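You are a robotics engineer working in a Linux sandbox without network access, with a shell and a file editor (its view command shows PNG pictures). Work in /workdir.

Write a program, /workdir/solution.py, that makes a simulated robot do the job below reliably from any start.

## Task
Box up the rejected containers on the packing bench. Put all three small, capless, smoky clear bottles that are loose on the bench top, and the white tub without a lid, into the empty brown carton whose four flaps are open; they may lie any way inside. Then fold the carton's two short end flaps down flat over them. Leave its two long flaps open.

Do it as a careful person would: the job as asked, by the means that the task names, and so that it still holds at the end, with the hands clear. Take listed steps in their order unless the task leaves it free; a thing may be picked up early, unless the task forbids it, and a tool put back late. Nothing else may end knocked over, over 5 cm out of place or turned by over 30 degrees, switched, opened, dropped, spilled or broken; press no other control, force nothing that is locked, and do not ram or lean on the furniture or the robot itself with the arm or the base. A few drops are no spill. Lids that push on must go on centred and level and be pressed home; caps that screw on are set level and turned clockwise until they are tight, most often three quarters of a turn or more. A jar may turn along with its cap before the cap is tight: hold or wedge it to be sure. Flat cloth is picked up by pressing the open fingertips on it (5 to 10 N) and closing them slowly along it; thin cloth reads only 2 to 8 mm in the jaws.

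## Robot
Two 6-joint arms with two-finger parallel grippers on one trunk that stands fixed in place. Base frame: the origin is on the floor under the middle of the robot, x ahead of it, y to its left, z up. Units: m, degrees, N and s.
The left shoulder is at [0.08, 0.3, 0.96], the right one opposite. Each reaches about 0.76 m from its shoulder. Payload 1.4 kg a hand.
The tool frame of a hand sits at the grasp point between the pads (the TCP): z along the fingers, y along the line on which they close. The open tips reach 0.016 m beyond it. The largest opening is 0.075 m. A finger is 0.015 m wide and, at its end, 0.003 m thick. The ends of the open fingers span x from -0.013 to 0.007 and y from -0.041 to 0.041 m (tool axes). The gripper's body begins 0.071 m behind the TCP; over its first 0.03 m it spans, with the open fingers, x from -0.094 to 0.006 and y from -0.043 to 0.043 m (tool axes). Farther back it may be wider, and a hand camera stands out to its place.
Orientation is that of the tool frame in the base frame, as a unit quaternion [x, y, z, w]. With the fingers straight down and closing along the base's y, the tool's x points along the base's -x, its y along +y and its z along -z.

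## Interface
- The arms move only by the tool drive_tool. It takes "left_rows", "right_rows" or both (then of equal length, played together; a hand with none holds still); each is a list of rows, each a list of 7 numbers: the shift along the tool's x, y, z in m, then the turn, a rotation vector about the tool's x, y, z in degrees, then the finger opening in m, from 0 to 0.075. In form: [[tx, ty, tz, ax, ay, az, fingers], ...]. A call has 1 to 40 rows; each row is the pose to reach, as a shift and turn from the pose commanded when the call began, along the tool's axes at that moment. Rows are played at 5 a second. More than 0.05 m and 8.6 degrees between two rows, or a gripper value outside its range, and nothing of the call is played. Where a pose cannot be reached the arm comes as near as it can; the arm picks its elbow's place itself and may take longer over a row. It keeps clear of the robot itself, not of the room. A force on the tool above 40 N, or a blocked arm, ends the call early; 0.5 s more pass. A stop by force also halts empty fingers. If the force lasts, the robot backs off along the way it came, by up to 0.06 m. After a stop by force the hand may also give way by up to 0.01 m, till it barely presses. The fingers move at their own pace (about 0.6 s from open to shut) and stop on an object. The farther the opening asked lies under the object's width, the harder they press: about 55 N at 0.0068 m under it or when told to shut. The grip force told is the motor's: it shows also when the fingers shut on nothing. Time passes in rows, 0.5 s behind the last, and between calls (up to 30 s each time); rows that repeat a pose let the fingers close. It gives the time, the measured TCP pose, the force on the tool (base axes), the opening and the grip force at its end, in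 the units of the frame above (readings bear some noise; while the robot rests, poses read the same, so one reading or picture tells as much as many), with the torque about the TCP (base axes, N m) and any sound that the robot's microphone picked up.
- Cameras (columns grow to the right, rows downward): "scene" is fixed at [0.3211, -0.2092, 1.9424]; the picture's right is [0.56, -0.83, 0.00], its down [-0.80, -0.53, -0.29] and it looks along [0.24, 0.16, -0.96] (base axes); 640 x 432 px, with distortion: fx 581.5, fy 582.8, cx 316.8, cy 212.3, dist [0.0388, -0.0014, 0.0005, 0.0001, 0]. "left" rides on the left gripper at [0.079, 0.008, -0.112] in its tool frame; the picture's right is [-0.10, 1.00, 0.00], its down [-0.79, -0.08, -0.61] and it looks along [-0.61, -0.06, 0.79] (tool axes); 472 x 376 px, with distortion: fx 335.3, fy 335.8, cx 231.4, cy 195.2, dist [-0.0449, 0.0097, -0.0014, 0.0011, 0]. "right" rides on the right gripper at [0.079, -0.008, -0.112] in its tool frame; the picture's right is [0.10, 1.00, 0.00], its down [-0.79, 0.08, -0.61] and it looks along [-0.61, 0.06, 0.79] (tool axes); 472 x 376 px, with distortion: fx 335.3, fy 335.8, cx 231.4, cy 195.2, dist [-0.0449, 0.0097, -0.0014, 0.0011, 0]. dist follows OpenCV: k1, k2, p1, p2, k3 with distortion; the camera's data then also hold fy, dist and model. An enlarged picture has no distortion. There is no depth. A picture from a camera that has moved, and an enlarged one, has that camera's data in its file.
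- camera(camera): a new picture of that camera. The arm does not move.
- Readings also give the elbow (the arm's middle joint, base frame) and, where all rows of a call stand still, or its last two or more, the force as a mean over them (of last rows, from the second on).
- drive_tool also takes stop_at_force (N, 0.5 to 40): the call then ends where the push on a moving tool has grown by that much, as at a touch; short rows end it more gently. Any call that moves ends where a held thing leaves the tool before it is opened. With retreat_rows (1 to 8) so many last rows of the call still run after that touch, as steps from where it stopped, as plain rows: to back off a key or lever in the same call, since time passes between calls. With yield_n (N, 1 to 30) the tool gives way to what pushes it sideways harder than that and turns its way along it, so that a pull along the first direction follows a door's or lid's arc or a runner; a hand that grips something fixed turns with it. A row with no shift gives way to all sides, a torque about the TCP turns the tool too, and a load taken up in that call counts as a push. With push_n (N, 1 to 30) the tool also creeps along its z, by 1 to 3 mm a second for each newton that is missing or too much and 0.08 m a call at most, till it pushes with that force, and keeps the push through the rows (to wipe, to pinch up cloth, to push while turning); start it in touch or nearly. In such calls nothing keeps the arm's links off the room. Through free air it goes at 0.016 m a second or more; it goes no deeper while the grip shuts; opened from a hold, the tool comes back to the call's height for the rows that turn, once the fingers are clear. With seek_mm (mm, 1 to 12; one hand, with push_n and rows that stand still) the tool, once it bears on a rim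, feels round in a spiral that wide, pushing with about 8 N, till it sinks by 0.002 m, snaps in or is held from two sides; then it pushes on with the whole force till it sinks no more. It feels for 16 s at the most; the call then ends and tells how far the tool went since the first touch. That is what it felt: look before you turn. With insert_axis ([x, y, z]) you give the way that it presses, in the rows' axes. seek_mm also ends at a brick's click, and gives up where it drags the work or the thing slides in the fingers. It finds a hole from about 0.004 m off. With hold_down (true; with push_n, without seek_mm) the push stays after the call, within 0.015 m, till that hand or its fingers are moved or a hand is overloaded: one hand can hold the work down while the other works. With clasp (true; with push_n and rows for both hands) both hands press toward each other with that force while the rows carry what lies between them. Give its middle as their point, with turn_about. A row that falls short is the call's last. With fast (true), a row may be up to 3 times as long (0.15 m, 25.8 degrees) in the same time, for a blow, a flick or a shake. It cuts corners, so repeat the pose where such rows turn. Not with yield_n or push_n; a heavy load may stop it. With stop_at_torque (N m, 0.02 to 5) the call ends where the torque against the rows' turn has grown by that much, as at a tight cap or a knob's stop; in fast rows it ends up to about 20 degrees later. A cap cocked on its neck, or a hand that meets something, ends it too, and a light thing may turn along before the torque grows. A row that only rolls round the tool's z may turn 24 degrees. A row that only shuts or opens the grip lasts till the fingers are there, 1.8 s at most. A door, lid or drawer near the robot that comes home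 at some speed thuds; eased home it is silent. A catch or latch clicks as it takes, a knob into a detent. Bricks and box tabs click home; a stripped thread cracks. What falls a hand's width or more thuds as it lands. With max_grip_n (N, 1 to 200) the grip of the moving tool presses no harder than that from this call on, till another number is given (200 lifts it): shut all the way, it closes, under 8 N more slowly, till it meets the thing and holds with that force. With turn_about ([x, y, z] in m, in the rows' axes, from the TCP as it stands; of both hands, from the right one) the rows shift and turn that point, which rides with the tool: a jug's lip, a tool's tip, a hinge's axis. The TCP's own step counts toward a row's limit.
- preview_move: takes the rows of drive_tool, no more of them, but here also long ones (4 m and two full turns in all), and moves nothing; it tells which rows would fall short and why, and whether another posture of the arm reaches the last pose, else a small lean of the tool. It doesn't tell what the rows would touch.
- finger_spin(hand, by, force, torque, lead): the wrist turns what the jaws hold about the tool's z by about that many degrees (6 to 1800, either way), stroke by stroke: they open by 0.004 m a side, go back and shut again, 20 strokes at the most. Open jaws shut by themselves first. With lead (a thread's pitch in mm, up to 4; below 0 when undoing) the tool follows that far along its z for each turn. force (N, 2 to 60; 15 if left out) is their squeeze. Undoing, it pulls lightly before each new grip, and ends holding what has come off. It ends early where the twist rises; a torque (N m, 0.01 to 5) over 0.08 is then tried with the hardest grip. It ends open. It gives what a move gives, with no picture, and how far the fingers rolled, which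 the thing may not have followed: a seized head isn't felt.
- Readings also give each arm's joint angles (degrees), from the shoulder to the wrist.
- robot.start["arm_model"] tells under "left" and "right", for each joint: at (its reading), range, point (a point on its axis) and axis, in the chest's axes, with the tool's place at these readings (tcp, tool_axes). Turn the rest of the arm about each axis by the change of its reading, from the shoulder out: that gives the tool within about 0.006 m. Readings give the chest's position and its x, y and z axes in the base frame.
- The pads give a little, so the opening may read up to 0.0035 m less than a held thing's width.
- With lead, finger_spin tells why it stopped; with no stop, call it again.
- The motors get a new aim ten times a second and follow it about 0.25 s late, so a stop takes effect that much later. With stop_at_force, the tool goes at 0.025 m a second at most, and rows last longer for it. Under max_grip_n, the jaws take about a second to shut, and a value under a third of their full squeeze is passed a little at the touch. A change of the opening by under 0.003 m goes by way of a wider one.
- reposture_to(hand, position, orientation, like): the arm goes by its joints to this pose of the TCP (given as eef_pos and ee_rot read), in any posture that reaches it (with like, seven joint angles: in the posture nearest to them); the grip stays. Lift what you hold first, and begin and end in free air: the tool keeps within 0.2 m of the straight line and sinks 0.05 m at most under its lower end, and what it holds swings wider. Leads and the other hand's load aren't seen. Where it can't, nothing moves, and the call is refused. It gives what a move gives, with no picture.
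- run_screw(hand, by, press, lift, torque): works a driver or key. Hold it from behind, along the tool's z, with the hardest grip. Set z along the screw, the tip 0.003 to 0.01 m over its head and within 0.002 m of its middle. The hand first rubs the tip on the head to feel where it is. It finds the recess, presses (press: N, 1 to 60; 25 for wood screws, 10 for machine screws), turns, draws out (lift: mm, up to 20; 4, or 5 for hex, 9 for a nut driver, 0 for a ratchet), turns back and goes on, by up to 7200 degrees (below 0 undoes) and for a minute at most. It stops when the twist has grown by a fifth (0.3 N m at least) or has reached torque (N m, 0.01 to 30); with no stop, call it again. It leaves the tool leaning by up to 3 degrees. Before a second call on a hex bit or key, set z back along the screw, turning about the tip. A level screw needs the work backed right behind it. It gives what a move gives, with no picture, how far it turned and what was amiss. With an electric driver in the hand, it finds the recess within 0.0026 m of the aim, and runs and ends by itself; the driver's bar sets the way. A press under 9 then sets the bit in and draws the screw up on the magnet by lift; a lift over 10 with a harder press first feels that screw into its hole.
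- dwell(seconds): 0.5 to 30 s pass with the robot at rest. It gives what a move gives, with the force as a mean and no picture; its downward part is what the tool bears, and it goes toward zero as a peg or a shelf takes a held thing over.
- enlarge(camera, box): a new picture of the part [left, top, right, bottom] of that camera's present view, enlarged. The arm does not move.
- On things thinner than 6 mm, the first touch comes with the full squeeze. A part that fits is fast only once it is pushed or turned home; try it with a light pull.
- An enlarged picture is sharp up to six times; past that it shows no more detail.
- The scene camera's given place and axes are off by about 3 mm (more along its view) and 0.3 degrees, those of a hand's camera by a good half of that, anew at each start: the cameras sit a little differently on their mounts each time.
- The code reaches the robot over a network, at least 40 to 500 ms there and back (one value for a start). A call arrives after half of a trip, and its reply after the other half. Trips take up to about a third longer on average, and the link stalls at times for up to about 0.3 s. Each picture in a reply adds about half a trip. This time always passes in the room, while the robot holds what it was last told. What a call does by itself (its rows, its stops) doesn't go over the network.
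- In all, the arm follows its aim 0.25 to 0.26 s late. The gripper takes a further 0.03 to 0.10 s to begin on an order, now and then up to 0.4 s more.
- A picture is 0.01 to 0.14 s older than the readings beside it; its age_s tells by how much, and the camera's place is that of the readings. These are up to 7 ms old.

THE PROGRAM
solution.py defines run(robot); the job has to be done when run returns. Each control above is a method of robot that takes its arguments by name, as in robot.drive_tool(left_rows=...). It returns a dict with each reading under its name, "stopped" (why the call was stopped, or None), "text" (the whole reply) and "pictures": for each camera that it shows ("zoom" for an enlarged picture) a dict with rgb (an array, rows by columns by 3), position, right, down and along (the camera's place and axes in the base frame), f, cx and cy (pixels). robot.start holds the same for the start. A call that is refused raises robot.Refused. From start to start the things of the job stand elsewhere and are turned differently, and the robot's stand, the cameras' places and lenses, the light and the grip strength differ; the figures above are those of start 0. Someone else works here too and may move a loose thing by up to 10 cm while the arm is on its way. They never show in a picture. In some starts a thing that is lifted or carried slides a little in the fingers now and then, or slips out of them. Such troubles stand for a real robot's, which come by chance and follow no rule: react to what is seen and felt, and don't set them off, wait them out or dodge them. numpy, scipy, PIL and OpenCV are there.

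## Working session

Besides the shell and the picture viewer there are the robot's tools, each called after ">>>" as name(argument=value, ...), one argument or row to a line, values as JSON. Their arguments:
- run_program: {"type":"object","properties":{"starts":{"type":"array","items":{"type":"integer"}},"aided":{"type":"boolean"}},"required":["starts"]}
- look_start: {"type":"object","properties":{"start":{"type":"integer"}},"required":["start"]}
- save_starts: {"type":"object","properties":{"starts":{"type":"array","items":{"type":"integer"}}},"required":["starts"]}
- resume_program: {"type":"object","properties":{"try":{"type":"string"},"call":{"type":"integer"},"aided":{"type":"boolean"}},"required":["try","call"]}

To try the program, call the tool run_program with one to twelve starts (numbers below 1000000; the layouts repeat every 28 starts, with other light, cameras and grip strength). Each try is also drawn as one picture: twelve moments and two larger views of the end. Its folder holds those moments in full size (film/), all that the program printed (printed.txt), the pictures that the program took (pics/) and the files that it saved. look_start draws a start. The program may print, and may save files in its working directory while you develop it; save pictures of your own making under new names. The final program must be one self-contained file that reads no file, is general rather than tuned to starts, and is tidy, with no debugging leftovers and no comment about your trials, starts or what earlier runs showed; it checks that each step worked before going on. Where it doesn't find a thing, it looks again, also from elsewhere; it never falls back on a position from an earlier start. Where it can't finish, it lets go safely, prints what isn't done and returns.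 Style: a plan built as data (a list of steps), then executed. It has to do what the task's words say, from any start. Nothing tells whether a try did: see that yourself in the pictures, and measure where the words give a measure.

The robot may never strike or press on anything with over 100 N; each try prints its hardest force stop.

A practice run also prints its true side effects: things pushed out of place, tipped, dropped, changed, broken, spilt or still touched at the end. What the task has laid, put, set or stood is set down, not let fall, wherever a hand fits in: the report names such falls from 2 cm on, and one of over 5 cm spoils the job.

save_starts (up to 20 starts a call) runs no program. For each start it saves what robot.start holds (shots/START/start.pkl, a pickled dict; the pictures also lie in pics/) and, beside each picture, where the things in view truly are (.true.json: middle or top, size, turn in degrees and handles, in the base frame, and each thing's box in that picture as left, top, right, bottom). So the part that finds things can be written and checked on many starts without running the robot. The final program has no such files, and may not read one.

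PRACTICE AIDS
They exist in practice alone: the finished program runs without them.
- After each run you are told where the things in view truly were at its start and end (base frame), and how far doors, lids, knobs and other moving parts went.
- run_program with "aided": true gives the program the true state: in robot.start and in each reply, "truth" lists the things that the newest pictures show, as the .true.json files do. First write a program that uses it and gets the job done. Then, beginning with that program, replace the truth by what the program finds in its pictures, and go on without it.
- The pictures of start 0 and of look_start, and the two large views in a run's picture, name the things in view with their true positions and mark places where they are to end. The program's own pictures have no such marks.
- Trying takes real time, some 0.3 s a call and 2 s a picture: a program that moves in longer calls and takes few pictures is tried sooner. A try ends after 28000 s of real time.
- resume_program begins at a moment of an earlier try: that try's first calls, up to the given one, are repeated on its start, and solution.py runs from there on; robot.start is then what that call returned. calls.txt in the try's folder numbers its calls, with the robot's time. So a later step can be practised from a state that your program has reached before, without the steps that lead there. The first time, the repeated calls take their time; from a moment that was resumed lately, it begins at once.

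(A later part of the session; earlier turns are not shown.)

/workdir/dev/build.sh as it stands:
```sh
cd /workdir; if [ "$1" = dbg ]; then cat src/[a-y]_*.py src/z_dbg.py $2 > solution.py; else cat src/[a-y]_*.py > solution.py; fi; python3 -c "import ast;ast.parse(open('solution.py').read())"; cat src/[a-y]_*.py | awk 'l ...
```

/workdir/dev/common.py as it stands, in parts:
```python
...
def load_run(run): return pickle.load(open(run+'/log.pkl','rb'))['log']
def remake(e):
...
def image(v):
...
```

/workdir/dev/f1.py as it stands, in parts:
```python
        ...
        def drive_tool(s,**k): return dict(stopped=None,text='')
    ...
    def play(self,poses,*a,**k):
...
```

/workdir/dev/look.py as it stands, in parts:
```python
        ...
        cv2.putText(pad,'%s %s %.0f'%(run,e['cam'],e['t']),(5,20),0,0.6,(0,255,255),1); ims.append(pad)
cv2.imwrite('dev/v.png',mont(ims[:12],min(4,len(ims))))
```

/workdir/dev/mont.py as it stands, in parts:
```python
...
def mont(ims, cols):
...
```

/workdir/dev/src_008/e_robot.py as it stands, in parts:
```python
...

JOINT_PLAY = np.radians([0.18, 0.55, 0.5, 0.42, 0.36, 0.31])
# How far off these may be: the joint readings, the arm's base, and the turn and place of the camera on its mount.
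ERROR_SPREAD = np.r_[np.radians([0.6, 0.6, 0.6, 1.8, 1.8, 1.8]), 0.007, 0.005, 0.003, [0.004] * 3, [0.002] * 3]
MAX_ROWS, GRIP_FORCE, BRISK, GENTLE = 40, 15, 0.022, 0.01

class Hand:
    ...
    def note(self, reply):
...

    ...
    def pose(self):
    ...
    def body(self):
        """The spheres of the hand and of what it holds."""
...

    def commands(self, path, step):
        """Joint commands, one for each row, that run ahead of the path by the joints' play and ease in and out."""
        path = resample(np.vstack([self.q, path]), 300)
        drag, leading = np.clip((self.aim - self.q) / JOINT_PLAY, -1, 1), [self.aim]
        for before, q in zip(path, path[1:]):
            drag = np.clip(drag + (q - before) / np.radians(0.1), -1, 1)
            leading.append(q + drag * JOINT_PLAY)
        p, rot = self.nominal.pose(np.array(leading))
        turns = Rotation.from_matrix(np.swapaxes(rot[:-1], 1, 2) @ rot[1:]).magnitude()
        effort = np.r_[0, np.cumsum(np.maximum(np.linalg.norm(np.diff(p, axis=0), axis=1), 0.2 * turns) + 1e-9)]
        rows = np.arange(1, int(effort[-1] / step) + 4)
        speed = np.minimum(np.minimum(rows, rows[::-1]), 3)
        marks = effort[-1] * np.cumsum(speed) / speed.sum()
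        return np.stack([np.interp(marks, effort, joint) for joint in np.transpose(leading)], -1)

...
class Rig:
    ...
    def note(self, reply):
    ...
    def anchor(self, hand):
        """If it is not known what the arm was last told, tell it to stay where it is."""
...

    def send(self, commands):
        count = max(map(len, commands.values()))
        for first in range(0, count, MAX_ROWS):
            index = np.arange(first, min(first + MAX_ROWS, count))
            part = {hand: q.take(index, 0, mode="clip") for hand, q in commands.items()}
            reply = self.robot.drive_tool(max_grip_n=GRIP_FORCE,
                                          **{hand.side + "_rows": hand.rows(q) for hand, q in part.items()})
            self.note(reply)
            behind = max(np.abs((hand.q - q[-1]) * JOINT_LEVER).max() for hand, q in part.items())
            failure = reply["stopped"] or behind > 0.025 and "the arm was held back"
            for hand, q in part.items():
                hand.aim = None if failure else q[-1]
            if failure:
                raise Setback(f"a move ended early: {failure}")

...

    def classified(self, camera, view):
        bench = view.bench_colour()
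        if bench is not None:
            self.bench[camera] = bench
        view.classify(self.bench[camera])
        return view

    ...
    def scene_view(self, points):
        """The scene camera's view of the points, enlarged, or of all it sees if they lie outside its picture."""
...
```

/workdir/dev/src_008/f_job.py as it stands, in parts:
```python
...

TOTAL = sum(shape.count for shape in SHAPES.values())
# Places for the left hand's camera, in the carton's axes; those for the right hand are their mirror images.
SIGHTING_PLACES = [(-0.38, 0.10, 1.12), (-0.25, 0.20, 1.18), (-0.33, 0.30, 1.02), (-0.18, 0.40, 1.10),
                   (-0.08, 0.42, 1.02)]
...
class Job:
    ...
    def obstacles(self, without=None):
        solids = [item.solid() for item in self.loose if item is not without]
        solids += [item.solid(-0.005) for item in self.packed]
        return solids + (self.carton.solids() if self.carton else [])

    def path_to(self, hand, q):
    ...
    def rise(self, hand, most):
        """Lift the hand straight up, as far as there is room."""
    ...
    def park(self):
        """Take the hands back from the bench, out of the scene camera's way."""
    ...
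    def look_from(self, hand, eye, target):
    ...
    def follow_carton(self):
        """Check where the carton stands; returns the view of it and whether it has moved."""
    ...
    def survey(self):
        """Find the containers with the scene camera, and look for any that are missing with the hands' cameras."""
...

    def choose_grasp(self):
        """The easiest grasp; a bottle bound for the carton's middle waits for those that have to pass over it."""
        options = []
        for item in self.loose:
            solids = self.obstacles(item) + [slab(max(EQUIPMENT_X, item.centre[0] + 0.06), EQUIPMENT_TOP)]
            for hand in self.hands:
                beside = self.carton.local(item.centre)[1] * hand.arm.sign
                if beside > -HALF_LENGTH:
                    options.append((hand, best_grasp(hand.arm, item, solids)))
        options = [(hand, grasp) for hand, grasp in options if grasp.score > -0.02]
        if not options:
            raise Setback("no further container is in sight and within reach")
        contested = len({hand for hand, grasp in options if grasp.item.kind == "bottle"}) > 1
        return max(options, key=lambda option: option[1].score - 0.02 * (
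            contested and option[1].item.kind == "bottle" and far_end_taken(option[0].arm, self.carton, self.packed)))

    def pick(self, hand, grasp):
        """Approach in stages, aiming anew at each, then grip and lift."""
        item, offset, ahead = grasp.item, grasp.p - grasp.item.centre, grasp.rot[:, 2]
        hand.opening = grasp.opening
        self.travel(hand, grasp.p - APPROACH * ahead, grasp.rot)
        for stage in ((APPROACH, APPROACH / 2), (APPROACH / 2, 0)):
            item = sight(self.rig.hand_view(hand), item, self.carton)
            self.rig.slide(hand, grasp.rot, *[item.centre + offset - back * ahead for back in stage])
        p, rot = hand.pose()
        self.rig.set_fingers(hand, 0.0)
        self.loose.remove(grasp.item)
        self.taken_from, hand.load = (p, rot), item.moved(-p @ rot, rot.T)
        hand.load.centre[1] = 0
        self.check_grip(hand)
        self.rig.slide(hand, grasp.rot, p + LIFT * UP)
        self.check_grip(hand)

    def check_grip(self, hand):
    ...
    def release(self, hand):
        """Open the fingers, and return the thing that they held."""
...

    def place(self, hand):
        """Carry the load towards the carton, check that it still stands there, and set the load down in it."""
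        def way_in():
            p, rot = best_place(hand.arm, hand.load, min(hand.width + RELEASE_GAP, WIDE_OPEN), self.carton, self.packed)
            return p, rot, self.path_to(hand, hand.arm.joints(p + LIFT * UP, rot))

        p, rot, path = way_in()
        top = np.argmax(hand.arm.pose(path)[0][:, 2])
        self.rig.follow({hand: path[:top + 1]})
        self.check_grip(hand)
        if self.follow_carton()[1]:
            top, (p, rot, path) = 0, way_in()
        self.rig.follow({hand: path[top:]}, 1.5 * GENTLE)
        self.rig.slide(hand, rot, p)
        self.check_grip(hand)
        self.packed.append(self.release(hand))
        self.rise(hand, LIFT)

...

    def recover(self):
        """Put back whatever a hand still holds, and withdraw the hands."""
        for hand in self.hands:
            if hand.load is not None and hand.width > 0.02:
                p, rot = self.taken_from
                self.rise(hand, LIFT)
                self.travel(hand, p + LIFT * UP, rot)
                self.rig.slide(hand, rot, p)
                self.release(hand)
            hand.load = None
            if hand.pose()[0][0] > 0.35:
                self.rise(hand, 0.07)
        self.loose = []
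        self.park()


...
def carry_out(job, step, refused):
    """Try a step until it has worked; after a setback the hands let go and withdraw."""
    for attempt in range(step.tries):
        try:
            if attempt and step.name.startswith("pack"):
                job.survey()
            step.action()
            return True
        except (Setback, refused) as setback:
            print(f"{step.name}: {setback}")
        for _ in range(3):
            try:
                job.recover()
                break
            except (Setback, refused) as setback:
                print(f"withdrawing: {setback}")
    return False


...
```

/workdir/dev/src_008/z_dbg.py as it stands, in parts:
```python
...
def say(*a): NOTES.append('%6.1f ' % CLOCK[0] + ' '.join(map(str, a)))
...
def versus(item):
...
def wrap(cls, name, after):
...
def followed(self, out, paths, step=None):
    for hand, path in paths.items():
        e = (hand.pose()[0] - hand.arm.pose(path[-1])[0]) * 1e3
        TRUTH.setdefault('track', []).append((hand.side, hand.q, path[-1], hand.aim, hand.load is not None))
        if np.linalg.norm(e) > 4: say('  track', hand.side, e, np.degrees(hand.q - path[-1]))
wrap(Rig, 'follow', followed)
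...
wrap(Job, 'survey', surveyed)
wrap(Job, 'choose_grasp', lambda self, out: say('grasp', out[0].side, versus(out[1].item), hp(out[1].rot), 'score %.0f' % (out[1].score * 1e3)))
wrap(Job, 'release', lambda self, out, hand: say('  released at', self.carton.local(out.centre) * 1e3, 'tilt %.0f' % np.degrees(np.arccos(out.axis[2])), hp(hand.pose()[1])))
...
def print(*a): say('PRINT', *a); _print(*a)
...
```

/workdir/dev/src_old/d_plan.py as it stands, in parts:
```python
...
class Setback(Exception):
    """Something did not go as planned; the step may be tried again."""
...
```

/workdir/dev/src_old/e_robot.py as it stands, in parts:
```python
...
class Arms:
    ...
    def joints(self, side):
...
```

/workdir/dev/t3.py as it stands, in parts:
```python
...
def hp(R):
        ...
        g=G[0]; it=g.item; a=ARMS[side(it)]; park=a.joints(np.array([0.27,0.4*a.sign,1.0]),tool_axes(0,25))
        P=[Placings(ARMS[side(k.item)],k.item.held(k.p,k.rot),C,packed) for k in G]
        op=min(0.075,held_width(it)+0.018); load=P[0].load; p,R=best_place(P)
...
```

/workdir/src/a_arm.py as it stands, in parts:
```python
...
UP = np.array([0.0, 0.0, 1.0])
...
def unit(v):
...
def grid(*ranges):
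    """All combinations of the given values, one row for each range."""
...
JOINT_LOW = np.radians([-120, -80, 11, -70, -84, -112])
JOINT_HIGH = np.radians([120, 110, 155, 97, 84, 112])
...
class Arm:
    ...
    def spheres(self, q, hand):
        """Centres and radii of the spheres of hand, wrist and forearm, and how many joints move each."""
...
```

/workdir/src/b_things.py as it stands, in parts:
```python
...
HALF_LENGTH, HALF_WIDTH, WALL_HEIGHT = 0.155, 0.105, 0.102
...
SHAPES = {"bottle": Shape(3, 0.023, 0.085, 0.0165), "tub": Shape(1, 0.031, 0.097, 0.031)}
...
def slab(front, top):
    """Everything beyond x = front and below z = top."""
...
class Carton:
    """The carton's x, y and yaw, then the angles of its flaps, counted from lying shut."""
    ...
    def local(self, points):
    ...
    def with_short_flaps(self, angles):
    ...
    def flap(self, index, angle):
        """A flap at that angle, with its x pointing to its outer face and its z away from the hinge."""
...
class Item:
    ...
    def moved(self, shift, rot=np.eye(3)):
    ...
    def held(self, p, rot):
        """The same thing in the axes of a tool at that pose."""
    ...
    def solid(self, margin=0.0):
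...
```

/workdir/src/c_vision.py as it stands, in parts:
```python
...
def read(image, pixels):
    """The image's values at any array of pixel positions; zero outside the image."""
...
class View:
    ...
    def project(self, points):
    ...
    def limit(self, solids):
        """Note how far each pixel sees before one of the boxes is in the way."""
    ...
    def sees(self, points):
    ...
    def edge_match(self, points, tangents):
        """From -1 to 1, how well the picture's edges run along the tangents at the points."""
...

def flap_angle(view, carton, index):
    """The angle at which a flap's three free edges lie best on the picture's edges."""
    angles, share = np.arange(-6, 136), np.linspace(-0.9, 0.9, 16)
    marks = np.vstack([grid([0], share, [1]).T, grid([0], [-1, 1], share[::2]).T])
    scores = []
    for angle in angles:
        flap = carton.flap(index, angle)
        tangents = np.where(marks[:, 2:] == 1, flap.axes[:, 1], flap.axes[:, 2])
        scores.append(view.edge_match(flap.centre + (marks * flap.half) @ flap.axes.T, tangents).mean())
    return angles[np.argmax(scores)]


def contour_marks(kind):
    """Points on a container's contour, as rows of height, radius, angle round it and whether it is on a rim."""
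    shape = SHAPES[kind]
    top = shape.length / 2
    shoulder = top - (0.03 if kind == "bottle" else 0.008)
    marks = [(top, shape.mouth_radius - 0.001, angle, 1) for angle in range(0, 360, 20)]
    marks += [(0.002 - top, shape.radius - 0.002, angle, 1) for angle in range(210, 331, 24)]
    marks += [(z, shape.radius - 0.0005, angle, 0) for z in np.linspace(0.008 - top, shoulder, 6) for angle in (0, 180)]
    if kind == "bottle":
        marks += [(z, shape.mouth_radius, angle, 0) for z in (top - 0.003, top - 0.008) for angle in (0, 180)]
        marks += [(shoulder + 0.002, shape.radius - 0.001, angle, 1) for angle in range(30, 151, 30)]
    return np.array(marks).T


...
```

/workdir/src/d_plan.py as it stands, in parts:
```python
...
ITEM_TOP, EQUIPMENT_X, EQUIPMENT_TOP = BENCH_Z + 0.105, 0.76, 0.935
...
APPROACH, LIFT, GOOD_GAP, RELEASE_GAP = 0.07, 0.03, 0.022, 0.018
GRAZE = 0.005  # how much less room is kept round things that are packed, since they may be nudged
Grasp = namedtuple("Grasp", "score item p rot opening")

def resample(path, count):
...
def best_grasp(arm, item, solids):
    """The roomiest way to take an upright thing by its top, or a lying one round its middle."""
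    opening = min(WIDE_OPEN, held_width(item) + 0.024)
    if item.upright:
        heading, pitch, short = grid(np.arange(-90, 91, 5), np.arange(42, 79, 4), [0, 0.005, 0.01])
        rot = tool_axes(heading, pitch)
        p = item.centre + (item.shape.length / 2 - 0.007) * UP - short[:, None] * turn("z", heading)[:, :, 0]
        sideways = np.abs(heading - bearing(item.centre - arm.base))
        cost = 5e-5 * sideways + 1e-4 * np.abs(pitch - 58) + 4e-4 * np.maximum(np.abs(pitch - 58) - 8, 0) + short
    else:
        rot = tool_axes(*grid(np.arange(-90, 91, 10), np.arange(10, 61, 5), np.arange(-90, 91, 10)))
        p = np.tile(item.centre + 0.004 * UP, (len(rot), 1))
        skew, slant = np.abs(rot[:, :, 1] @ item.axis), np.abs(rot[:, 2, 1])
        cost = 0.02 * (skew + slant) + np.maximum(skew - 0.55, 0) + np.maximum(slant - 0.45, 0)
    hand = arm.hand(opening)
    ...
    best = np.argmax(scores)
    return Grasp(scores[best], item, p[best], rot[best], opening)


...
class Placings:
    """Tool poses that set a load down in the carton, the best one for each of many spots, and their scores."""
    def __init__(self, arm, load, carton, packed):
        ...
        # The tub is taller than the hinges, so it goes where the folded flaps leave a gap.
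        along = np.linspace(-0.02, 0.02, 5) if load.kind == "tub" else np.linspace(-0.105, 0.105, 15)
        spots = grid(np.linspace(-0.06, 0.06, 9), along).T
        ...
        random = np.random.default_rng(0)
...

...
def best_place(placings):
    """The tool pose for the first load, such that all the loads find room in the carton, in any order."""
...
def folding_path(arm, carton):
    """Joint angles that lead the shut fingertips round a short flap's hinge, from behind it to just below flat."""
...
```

```bash
cd /workdir; python3 - <<'E'
def sub(path, old, new, count=1):
    s=open(path).read(); assert s.count(old)>=1,(path,old); open(path,'w').write(s.replace(old,new,count))
def between(path,a,b,new):
    s=open(path).read(); i=s.index(a); j=s.index(b,i) if b else len(s); open(path,'w').write(s[:i]+new+s[j:])
sub('src/d_plan.py','np.linspace(-0.02, 0.02, 5)','np.linspace(-0.015, 0.015, 5)')
sub('src/d_plan.py','Grasp = namedtuple("Grasp", "score item p rot opening")','Grasp = namedtuple("Grasp", "score arm item p rot opening")')
sub('src/d_plan.py','Grasp(scores[best], item,','Grasp(scores[best], arm, item,')
sub('dev/t3.py',"k.item.held","k.item.held")
E='src/e_robot.py'
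sub(E,'JOINT_PLAY = np.radians([0.18, 0.55, 0.5, 0.42, 0.36, 0.31])','''JOINT_PLAY = np.radians([0.18, 0.7, 0.52, 0.3, 0.32, 0.24])
LOAD_SAG = np.radians([0, 0.2, 0.1, 0, 0, 0])''')
sub(E,'MAX_ROWS, GRIP_FORCE, BRISK, GENTLE = 40, 15, 0.022, 0.01','MAX_ROWS, GRIP_FORCE, BRISK, GENTLE, MOST_LAG = 40, 15, 0.022, 0.01, 0.03')
between(E,'    def commands(self','        p, rot = self.nominal.pose(np.array(leading))','''    def lag(self):
        """How far the hand is from where it was told to be."""
        here, there = self.arm.spheres(np.array([self.q, self.aim]), self.body())[0]
        return np.linalg.norm(here - there, axis=1)[:-8].max()

    def commands(self, path, step):
        """Joint commands, one for each row, that run ahead of the path by the joints' play and ease in and out."""
        path = resample(np.vstack([self.q, path]), 300) - LOAD_SAG * (self.load is not None)
        drag, leading = np.clip((self.aim - path[0]) / JOINT_PLAY, -1, 1), [self.aim]
        for before, q in zip(path, path[1:]):
            drag = np.clip(drag + (q - before) / np.radians(0.1), -1, 1)
            leading.append(q + drag * JOINT_PLAY)
''')
between(E,'    def send(self','    def classified','''    def play(self, commands):
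        reply = self.robot.drive_tool(max_grip_n=GRIP_FORCE,
                                      **{hand.side + "_rows": hand.rows(q) for hand, q in commands.items()})
        self.note(reply)
        for hand, q in commands.items():
            hand.aim = None if reply["stopped"] else q[-1]
        if reply["stopped"]:
            raise Setback(f"a move ended early: {reply['stopped']}")

    def follow(self, paths, step=BRISK):
        """Move the hands along joint paths; if something holds one of them back, they return the way they came."""
        for hand in paths:
            self.anchor(hand)
        commands = {hand: hand.commands(path, step) for hand, path in paths.items()}
        for first in range(0, max(map(len, commands.values())), MAX_ROWS):
            rows = np.arange(first, min(first + MAX_ROWS, max(map(len, commands.values()))))
            part = {hand: q.take(rows, 0, mode="clip") for hand, q in commands.items()}
            back = {hand: np.vstack([hand.aim, q])[-2::-1] for hand, q in part.items()}
            self.play(part)
            if max(hand.lag() for hand in paths) > MOST_LAG:
                self.play(back)
                raise Setback("something held the arm back")

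    def slide(self, hand, rot, *points):
        """Move the TCP gently along straight lines through the points, and make up for what it falls short."""
        corners = [hand.pose()[0], *points]
        line = np.vstack([np.linspace(a, b, 6)[1:] for a, b in zip(corners, corners[1:])])
        path = np.clip(hand.arm.joints(line, rot, LEAST_BEND), JOINT_LOW - JOINT_SPARE, JOINT_HIGH + JOINT_SPARE)
        self.follow({hand: path}, GENTLE)
        short = (hand.arm.pose(path[-1])[0] - hand.pose()[0])[2]
        if 0.003 < abs(short) < 0.014:
            p, rot = hand.nominal.pose(hand.aim)
            self.play({hand: hand.nominal.joints(p + short * UP * [[0.5], [1]], rot, LEAST_BEND)})

    def set_fingers(self, hand, opening):
        self.anchor(hand)
        hand.opening = opening
        self.play({hand: hand.aim[None]})

''')
sub(E,'hand.arm.joints(line, rot, LEAST_BEND), JOINT_LOW - JOINT_SPARE, JOINT_HIGH + JOINT_SPARE)','hand.arm.joints(line, rot, JOINT_LOW[2]), JOINT_LOW, JOINT_HIGH)')
sub(E,'rot, LEAST_BEND)})','rot, JOINT_LOW[2])})')
J='src/f_job.py'
sub(J,'TOTAL = sum(shape.count for shape in SHAPES.values())','TOTAL = sum(shape.count for shape in SHAPES.values())\nFLAT_ENOUGH = 10')
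sub(J,'item.solid(-0.005) for item in self.packed','item.solid(-GRAZE) for item in self.packed')
between(J,'    def choose_grasp','    def pick','''    def grasps(self):
        """The best grasp for each loose container, the easiest first."""
        grasps = []
        for item in self.loose:
            solids = self.obstacles(item) + [slab(max(EQUIPMENT_X, item.centre[0] + 0.06), EQUIPMENT_TOP)]
            arms = [hand.arm for hand in self.hands if self.carton.local(item.centre)[1] * hand.arm.sign > -HALF_LENGTH]
            grasps.append(max((best_grasp(arm, item, solids) for arm in arms), key=lambda grasp: grasp.score))
        grasps = sorted((grasp for grasp in grasps if grasp.score > -0.5), key=lambda grasp: -grasp.score)
        if not grasps or grasps[0].score < -0.02:
            raise Setback("no further container is in sight and within reach")
        return grasps

''')
sub(J,'item.moved(-p @ rot, rot.T)','item.held(p, rot)')
between(J,'    def place(self','    def recover','''    def place(self, hand, waiting):
        """Carry the load towards the carton, check that it still stands there, and set the load down in it."""
        def way_in():
            loads = [(hand.arm, hand.load)] + [(grasp.arm, grasp.item.held(grasp.p, grasp.rot)) for grasp in waiting]
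            p, rot = best_place([Placings(arm, load, self.carton, self.packed) for arm, load in loads])
            return p, rot, self.path_to(hand, hand.arm.joints(p + LIFT * UP, rot))

        p, rot, path = way_in()
        top = np.argmax(hand.arm.pose(path)[0][:, 2])
        self.rig.follow({hand: path[:top + 1]})
        self.check_grip(hand)
        if self.follow_carton()[1]:
            top, (p, rot, path) = 0, way_in()
        self.rig.follow({hand: path[top:]}, 1.5 * GENTLE)
        self.rig.slide(hand, rot, p)
        self.check_grip(hand)
        self.packed.append(self.release(hand))
        self.rise(hand, LIFT)

    def pack(self, count):
        """See to it that so many containers are in the carton."""
        if not self.loose and len(self.packed) < count:
            self.survey()
        if len(self.packed) < count:
            grasp, *waiting = self.grasps()
            hand = self.rig.hands[grasp.arm.side]
            self.pick(hand, grasp)
            self.place(hand, waiting)
            self.survey()
        if len(self.packed) < count:
            raise Setback("the container is not in the carton")

    def short_flaps_down(self):
        view = self.rig.scene_view(self.carton.with_short_flaps([110, 110]).corners())
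        self.carton = self.carton.with_short_flaps([flap_angle(view, self.carton, index) for index in (0, 1)])
        return self.carton.angles[:2].max() < FLAT_ENOUGH

    def fold(self):
        """Lead both short flaps round their hinges with the shut fingertips, and check that they stay down."""
        self.follow_carton()
        arcs = {hand: folding_path(hand.arm, self.carton) for hand in self.hands}
        for hand in self.hands:
            hand.opening = 0.0
        self.rig.follow({hand: self.path_to(hand, arc[0]) for hand, arc in arcs.items()})
        self.rig.follow({hand: arc[:-8] for hand, arc in arcs.items()}, GENTLE)
        self.rig.follow({hand: arc[-8:] for hand, arc in arcs.items()}, GENTLE / 3)
        self.carton = self.carton.with_short_flaps([5, 5])
        self.rig.follow({hand: arc[:len(arc) // 2:-1] for hand, arc in arcs.items()}, GENTLE)
        self.park()
        if not self.short_flaps_down():
            raise Setback("a short flap is not flat")

''')
sub(J,'''    for attempt in range(step.tries):
        try:
            if attempt and step.name.startswith("pack"):
                job.survey()
            step.action()''','''    for _ in range(step.tries):
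        try:
            step.action()''')
Z='src/z_dbg.py'
sub(Z,"wrap(Job, 'choose_grasp', lambda self, out: say('grasp', out[0].side, versus(out[1].item), hp(out[1].rot), 'score %.0f' % (out[1].score * 1e3)))",
"wrap(Job, 'grasps', lambda self, out: say('grasp', out[0].arm.side, versus(out[0].item), hp(out[0].rot), 'score %.0f' % (out[0].score * 1e3)))\nwrapf('flap_angle', lambda out, *a: say('  flap angle', out))\nwrap(Rig, 'slide', lambda self, out, hand, rot, *pts: np.linalg.norm(hand.pose()[0] - pts[-1]) > 0.004 and say('  slid', (hand.pose()[0] - pts[-1]) * 1e3))")
sub(Z,"if np.linalg.norm(e) > 4: say('  track'","if np.linalg.norm(e) > 7: say('  track'")
E
cat > dev/t15.py <<'E'
exec(open('dev/common.py').read())
for run in sorted(glob.glob('runs/'+sys.argv[1])):
    L=[e for e in load_run(run) if e['cam']=='scene' and e['carton'] is not None]; out=''
    for e in [L[1],L[-4],L[-1]]:
        v=remake(e); C=Carton(e['carton']); tr=[t.get('now') for t in e['truth'] or [] if 'short flap' in t['name']]
        out+=' | t%.0f %s true %s'%(e['t'],[int(flap_angle(v,C,k)) for k in (0,1)],tr)
    print(run,out)
E
python3 dev/t15.py '00[78]*'; sh dev/build.sh dbg
```

```text
runs/007_start5  | t51 [102, 100] true [100.0, 103.0] | t249 [103, 100] true [100.0, 103.0] | t271 [5, -6] true [-0.0, -0.0]
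runs/008_start0  | t45 [102, 86] true [100.0, 103.0] | t250 [102, 86] true [100.0, 103.0] | t282 [2, 9] true [-0.0, -0.0]
runs/008_start23  | t52 [102, 100] true [100.0, 103.0] | t259 [102, 100] true [100.0, 103.0] | t293 [2, -2] true [-0.0, -0.0]
runs/008_start24  | t44 [99, 104] true [100.0, 103.0] | t234 [100, 103] true [100.0, 103.0] | t263 [-6, 128] true [100.0, 127.8]
1179
```

```bash
cd /workdir; cat > dev/t15.py <<'E'
exec(open('dev/common.py').read())
def curve(views, carton, index):
    angles, share = np.arange(-10, 136), np.linspace(-0.9, 0.9, 16)
    marks = np.vstack([grid([0], share, [1]).T, grid([0], [-1, 1], share[::2]).T])
    flaps = [carton.flap(index, angle) for angle in angles]
    points = np.array([flap.centre + (marks * flap.half) @ flap.axes.T + 0.0015*flap.axes[:,0] for flap in flaps])
    tangents = np.array([np.where(marks[:, 2:] == 1, flap.axes[:, 1], flap.axes[:, 2]) for flap in flaps])
    return angles,[(view.edge_match(points, tangents) * view.sees(points+0.004*unit(view.position-points))).mean(1) for view in views]
ims=[]
for run in sorted(glob.glob('runs/'+sys.argv[1])):
    L=load_run(run); E=L[-3:] if L[-1]['cam']!='scene' else L[-1:]
    V=[remake(e) for e in E]; C=Carton(E[0]['carton'])
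    for v in V: v.limit(C.solids()[:4]+C.flaps()[2:])
    for k in (0,1):
        a,S=curve(V,C,k); tot=np.sum(S,0)
        print(run[5:],k,['%d:%.2f'%(a[s.argmax()],s.max()) for s in S],'sum %d:%.2f'%(a[tot.argmax()],tot.max()),'next beyond 12: %d:%.2f'%(a[22+tot[22:].argmax()],tot[22:].max()))
    if len(V)==3:
      for v,e in zip(V,E):
        im=image(v)
        for k in (0,1):
            for u in v.project(C.flap(k,0).corners()): cv2.circle(im,tuple(u.round().astype(int)),2,(0,255,0),-1)
        pad=np.zeros((376,472,3),np.uint8); k=min(472/im.shape[1],376/im.shape[0]); im=cv2.resize(im,None,fx=k,fy=k,interpolation=cv2.INTER_AREA); pad[:im.shape[0],:im.shape[1]]=im; ims.append(pad)
cv2.imwrite('dev/v.png',mont(ims[:6],3))
E
python3 dev/t15.py '00[78]*'
```

```text
007_start5 0 ['8:0.79', '1:0.60', '35:0.21'] sum 2:1.29 next beyond 12: 12:0.70
007_start5 1 ['15:0.80', '36:0.21', '0:0.57'] sum 3:1.26 next beyond 12: 13:0.87
008_start0 0 ['8:0.72', '0:0.58', '35:0.21'] sum 0:1.40 next beyond 12: 12:0.60
008_start0 1 ['13:0.88', '34:0.20', '0:0.58'] sum 1:1.37 next beyond 12: 88:1.01
008_start23 0 ['1:0.69', '1:0.51', '29:0.15'] sum 1:1.30 next beyond 12: 15:0.70
008_start23 1 ['41:0.82', '112:0.20', '0:0.51'] sum 1:1.25 next beyond 12: 41:0.90
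008_start24 0 ['-10:0.00'] sum -10:0.00 next beyond 12: 12:0.00
008_start24 1 ['127:0.84'] sum 127:0.84 next beyond 12: 127:0.84
```

View /workdir/dev/v.png

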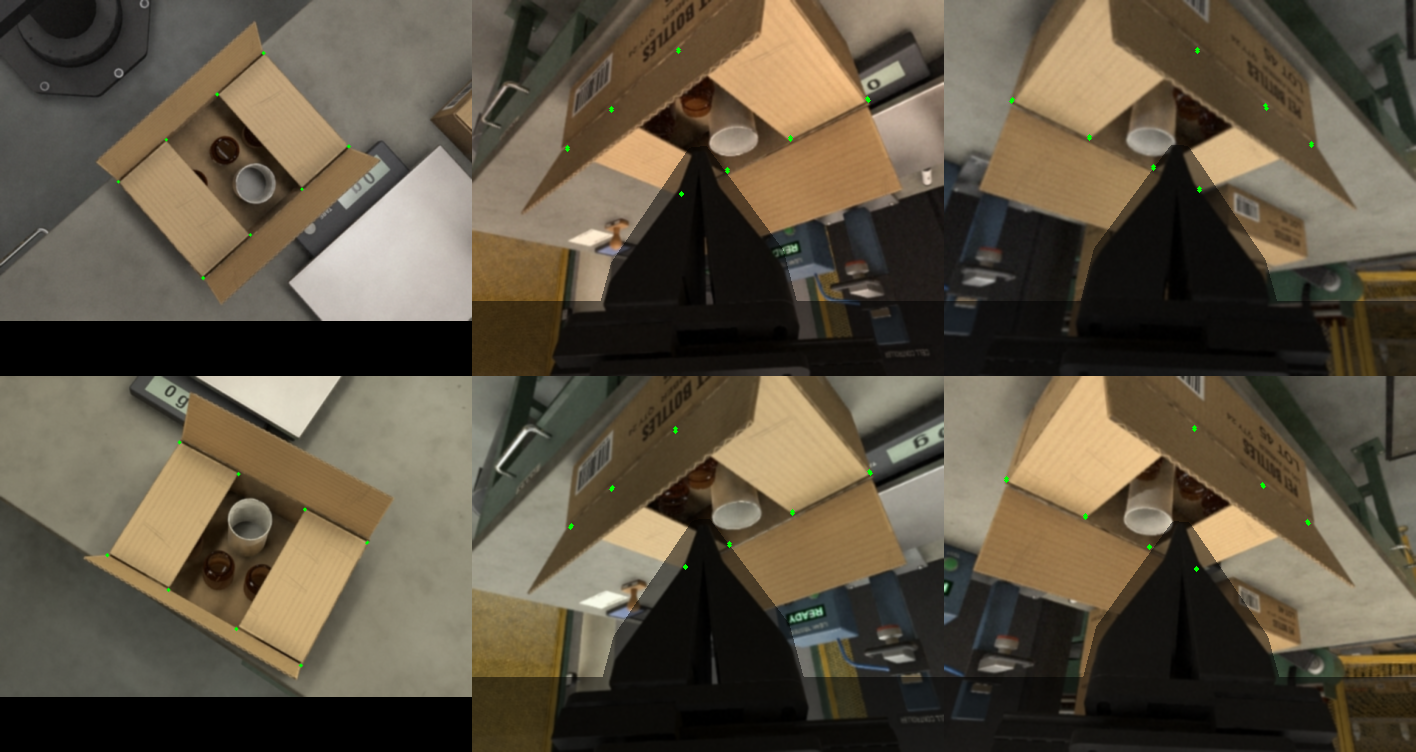

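```bash
cd /workdir; cat > dev/ed.py <<'E'
def sub(path, old, new, count=1):
    s=open(path).read(); assert s.count(old)>=1,(path,old); open(path,'w').write(s.replace(old,new,count))
def between(path,a,b,new):
    s=open(path).read(); i=s.index(a); j=s.index(b,i) if b else len(s); open(path,'w').write(s[:i]+new+s[j:])
A,B,V,P,R,J,Z=['src/%s.py'%n for n in 'a_arm b_things c_vision d_plan e_robot f_job z_dbg'.split()]
E
python3 - <<'E'
exec(open('dev/ed.py').read())
between(V,'def flap_angle','def contour_marks','''def flap_angle(views, carton, index):
    """The angle at which a short flap's three free edges lie best on the edges in the views."""
    angles, share = np.arange(-6, 136), np.linspace(-0.9, 0.9, 16)
    marks = np.vstack([grid([1], share, [1]).T, grid([1], [-1, 1], share[::2]).T])
    flaps = [carton.flap(index, angle) for angle in angles]
    points = np.array([flap.centre + (marks * flap.half) @ flap.axes.T for flap in flaps])
    tangents = np.array([np.where(marks[:, 2:] == 1, flap.axes[:, 1], flap.axes[:, 2]) for flap in flaps])
    scores = 0
    for view in views:
        view.limit(carton.solids()[:4] + carton.flaps()[2:])
        scores += view.edge_match(points, tangents) * view.sees(points + 0.004 * unit(view.position - points))
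    return angles[np.argmax(scores.sum(1))]


''')
between(J,'    def short_flaps_down','    def fold','''    def measure_short_flaps(self):
        """Look at each short flap from above and with the hand on its side."""
        above, angles = self.rig.scene_view(self.carton.with_short_flaps([110, 110]).corners()), []
        for index, hand in enumerate(self.hands):
            beside = self.look_from(hand, SIGHTING_PLACES[1], (0, 0, 0.92))
            self.park()
            angles.append(flap_angle([above, beside], self.carton, index))
        self.carton = self.carton.with_short_flaps(angles)

''')
sub(J,'''        if not self.short_flaps_down():
''','''        self.measure_short_flaps()
        if self.carton.angles[:2].max() > FLAT_ENOUGH:
''')
E
sh dev/build.sh dbg; cat > dev/n.sh <<'E'
# compact notes of runs
for r in "$@"; do for d in /workdir/runs/$r; do echo "== $(basename $d)"; grep -vE "${V:-scores|fingers|support|sight|calib|survey|SLOW}" $d/notes.txt | sed 's/  */ /g' | cut -c1-${W:-150}; done; done
E
```

```text
1186
```

>>> run_program(
  starts=[24,23,13,0],
  aided=true,
)

```text
start 24: the program ran to its end; ended at 261 s after 119 calls; force stops 0; side effects: none; picture: runs/009_start24/film.png
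truly, at the start (base frame, m): retained sample bottle middle [0.709, -0.279, 0.862], turned -119.0 degrees; bench carton middle [0.639, 0.041, 0.871], turned 82.0 degrees; retained sample bottle middle [0.74, 0.355, 0.862], turned 10.0 degrees; cracked bottle middle [0.586, -0.423, 0.862], turned -138.0 degrees; small tub middle [0.596, 0.318, 0.869], turned 133.0 degrees; bench carton first short flap middle [0.663, 0.201, 0.968], turned to 100.0 degrees (shut 0.0, open 115.0); bench carton second short flap middle [0.615, -0.121, 0.968], turned to 103.0 degrees (shut 0.0, open 115.0); bench carton first long flap middle [0.523, 0.058, 0.973], turned to 106.0 degrees (shut 0.0, open 115.0); tool drawer middle [0.674, -0.4, 0.695], slid to 0.0 (shut 0.0, open 0.36)
truly, at the end (base frame, m): retained sample bottle middle [0.69, -0.028, 0.868], turned -105.0 degrees; bench carton middle [0.639, 0.041, 0.871], turned 82.0 degrees; retained sample bottle middle [0.64, -0.002, 0.868], turned -78.0 degrees; cracked bottle middle [0.64, 0.067, 0.868], turned -52.0 degrees; small tub middle [0.692, 0.048, 0.875], turned 101.0 degrees; bench carton first short flap middle [0.654, 0.144, 0.92], turned to -0.0 degrees (shut 0.0, open 115.0); bench carton second short flap middle [0.624, -0.062, 0.92], turned to -0.0 degrees (shut 0.0, open 115.0); bench carton first long flap middle [0.523, 0.058, 0.973], turned to 106.1 degrees (shut 0.0, open 115.0)
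truly, parts that move: bench carton first short flap turns from 0 (shut) to 115 (open) degrees: 100 at the start, -0 to 100 on the way, -0 at the end; bench carton second short flap turns from 0 (shut) to 115 (open) degrees: 103 at the start, -0 to 103 on the way, -0 at the end; bench carton first long flap turns from 0 (shut) to 115 (open) degrees: 106 at the start, 106 to 106.1 on the way, 106.1 at the end; tool drawer slides from 0 (shut) to 360 (open) mm: 0 at the start, 0 to 0 on the way, 0 at the end; bench carton second long flap turns from 0 (shut) to 115 (open) degrees: 109 at the start, 109 to 109.1 on the way, 109.1 at the end; packed carton first long flap turns from 0 (shut) to 115 (open) degrees: 3.7 at the start, 3.7 to 3.7 on the way, 3.7 at the end; packed carton second short flap turns from 0 (shut) to 115 (open) degrees: -0 at the start, -0 to -0 on the way, -0 at the end; packed carton first short flap turns from 0 (shut) to 115 (open) degrees: -0 at the start, -0 to -0 on the way, -0 at the end
The containers are in the carton and its short flaps are down.

start 23: the program ran to its end; ended at 329 s after 127 calls; force stops 0; side effects: none; picture: runs/009_start23/film.png
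truly, at the start (base frame, m): retained sample bottle middle [0.726, -0.2, 0.862], turned 140.0 degrees; bench carton middle [0.65, 0.0, 0.871], turned -90.0 degrees; retained sample bottle middle [0.686, 0.288, 0.862], turned -159.0 degrees; cracked bottle middle [0.673, -0.493, 0.862], turned 118.0 degrees; small tub middle [0.687, 0.389, 0.869], turned -45.0 degrees; bench carton first short flap middle [0.65, -0.162, 0.968], turned to 100.0 degrees (shut 0.0, open 115.0); bench carton second short flap middle [0.65, 0.164, 0.968], turned to 103.0 degrees (shut 0.0, open 115.0); bench carton second long flap middle [0.53, 0.0, 0.972], turned to 109.0 degrees (shut 0.0, open 115.0); tool drawer middle [0.674, -0.4, 0.695], slid to 0.0 (shut 0.0, open 0.36)
truly, at the end (base frame, m): retained sample bottle middle [0.701, -0.085, 0.868], turned 108.0 degrees; bench carton middle [0.65, 0.0, 0.871], turned -90.0 degrees; retained sample bottle middle [0.638, -0.011, 0.868], turned 133.0 degrees; cracked bottle middle [0.64, 0.042, 0.868], turned -148.0 degrees; small tub middle [0.697, 0.017, 0.875], turned -74.0 degrees; bench carton first short flap middle [0.65, -0.104, 0.92], turned to -0.0 degrees (shut 0.0, open 115.0); bench carton second short flap middle [0.65, 0.104, 0.92], turned to -0.0 degrees (shut 0.0, open 115.0)
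truly, parts that move: bench carton first short flap turns from 0 (shut) to 115 (open) degrees: 100 at the start, -0 to 100 on the way, -0 at the end; bench carton second short flap turns from 0 (shut) to 115 (open) degrees: 103 at the start, -0 to 103 on the way, -0 at the end; bench carton second long flap turns from 0 (shut) to 115 (open) degrees: 109 at the start, 109 to 109.1 on the way, 109.1 at the end; tool drawer slides from 0 (shut) to 360 (open) mm: 0 at the start, 0 to 0 on the way, 0 at the end; bench carton first long flap turns from 0 (shut) to 115 (open) degrees: 106 at the start, 106 to 106.1 on the way, 106.1 at the end; packed carton first long flap turns from 0 (shut) to 115 (open) degrees: 3.7 at the start, 3.7 to 3.7 on the way, 3.7 at the end; packed carton second short flap turns from 0 (shut) to 115 (open) degrees: -0 at the start, -0 to -0 on the way, -0 at the end; packed carton second long flap turns from 0 (shut) to 115 (open) degrees: 6.7 at the start, 6.7 to 6.7 on the way, 6.7 at the end
pack container 3 of 4: the tub is no longer where it was
The containers are in the carton and its short flaps are down.

start 13: the program ran to its end; ended at 276 s after 116 calls; force stops 0; side effects: none; picture: runs/009_start13/film.png
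truly, at the start (base frame, m): retained sample bottle middle [0.612, -0.322, 0.862], turned -17.0 degrees; bench carton middle [0.65, 0.0, 0.871], turned -90.0 degrees; retained sample bottle middle [0.761, 0.338, 0.862], turned -123.0 degrees; cracked bottle middle [0.717, -0.269, 0.862], turned -16.0 degrees; small tub middle [0.629, 0.244, 0.869], turned -68.0 degrees; bench carton first short flap middle [0.65, -0.162, 0.968], turned to 100.0 degrees (shut 0.0, open 115.0); bench carton second short flap middle [0.65, 0.164, 0.968], turned to 103.0 degrees (shut 0.0, open 115.0); bench carton second long flap middle [0.53, 0.0, 0.972], turned to 109.0 degrees (shut 0.0, open 115.0); tool drawer middle [0.674, -0.4, 0.695], slid to 0.0 (shut 0.0, open 0.36)
truly, at the end (base frame, m): retained sample bottle middle [0.634, 0.023, 0.868], turned 51.0 degrees; bench carton middle [0.65, 0.0, 0.871], turned -90.0 degrees; retained sample bottle middle [0.639, -0.029, 0.868], turned 166.0 degrees; cracked bottle middle [0.7, -0.058, 0.868], turned 0.0 degrees; small tub middle [0.694, 0.022, 0.875], turned -54.0 degrees; bench carton first short flap middle [0.65, -0.104, 0.92], turned to -0.0 degrees (shut 0.0, open 115.0); bench carton second short flap middle [0.65, 0.104, 0.92], turned to -0.0 degrees (shut 0.0, open 115.0)
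truly, parts that move: bench carton first short flap turns from 0 (shut) to 115 (open) degrees: 100 at the start, -0 to 100 on the way, -0 at the end; bench carton second short flap turns from 0 (shut) to 115 (open) degrees: 103 at the start, -0 to 103 on the way, -0 at the end; bench carton second long flap turns from 0 (shut) to 115 (open) degrees: 109 at the start, 109 to 109.1 on the way, 109.1 at the end; tool drawer slides from 0 (shut) to 360 (open) mm: 0 at the start, 0 to 0 on the way, 0 at the end; bench carton first long flap turns from 0 (shut) to 115 (open) degrees: 106 at the start, 106 to 106.1 on the way, 106.1 at the end; packed carton first long flap turns from 0 (shut) to 115 (open) degrees: 3.7 at the start, 3.7 to 3.7 on the way, 3.7 at the end; packed carton second short flap turns from 0 (shut) to 115 (open) degrees: -0 at the start, -0 to -0 on the way, -0 at the end; print button slides from 0 (shut) to 5 (open) mm: -0 at the start, -0 to -0 on the way, -0 at the end
The containers are in the carton and its short flaps are down.

start 0: the program ran to its end; ended at 296 s after 128 calls; force stops 0; side effects: none; picture: runs/009_start0/film.png
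truly, at the start (base frame, m): retained sample bottle middle [0.713, -0.3, 0.862], turned 84.0 degrees; bench carton middle [0.591, -0.083, 0.871], turned -86.0 degrees; retained sample bottle middle [0.62, 0.137, 0.862], turned 33.0 degrees; cracked bottle middle [0.528, -0.4, 0.862], turned 168.0 degrees; small tub middle [0.61, 0.448, 0.869], turned 75.0 degrees; bench carton first short flap middle [0.601, -0.244, 0.968], turned to 100.0 degrees (shut 0.0, open 115.0); bench carton second short flap middle [0.581, 0.081, 0.968], turned to 103.0 degrees (shut 0.0, open 115.0); bench carton second long flap middle [0.472, -0.091, 0.972], turned to 109.0 degrees (shut 0.0, open 115.0); tool drawer middle [0.624, -0.4, 0.695], slid to 0.0 (shut 0.0, open 0.36)
truly, at the end (base frame, m): retained sample bottle middle [0.576, -0.001, 0.868], turned 115.0 degrees; bench carton middle [0.591, -0.083, 0.871], turned -86.0 degrees; retained sample bottle middle [0.609, -0.129, 0.868], turned -10.0 degrees; cracked bottle middle [0.574, -0.076, 0.868], turned -107.0 degrees; small tub middle [0.652, -0.065, 0.875], turned 42.0 degrees; bench carton first short flap middle [0.598, -0.187, 0.92], turned to -0.0 degrees (shut 0.0, open 115.0); bench carton second short flap middle [0.585, 0.021, 0.92], turned to -0.0 degrees (shut 0.0, open 115.0); bench carton second long flap middle [0.472, -0.09, 0.972], turned to 109.1 degrees (shut 0.0, open 115.0)
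truly, parts that move: bench carton first short flap turns from 0 (shut) to 115 (open) degrees: 100 at the start, -0 to 100 on the way, -0 at the end; bench carton second short flap turns from 0 (shut) to 115 (open) degrees: 103 at the start, -0 to 103 on the way, -0 at the end; bench carton second long flap turns from 0 (shut) to 115 (open) degrees: 109 at the start, 109 to 109.1 on the way, 109.1 at the end; tool drawer slides from 0 (shut) to 360 (open) mm: 0 at the start, 0 to 0 on the way, 0 at the end; bench carton first long flap turns from 0 (shut) to 115 (open) degrees: 106 at the start, 106 to 106.1 on the way, 106.1 at the end; scale tare button slides from 0 (shut) to 5 (open) mm: -0 at the start, -0 to -0 on the way, -0 at the end; packed carton second short flap turns from 0 (shut) to 115 (open) degrees: -0 at the start, -0 to -0 on the way, -0 at the end; packed carton first long flap turns from 0 (shut) to 115 (open) degrees: 3.7 at the start, 3.7 to 3.7 on the way, 3.7 at the end
pack container 3 of 4: the bottle is no longer where it was
The containers are in the carton and its short flaps are down.
```

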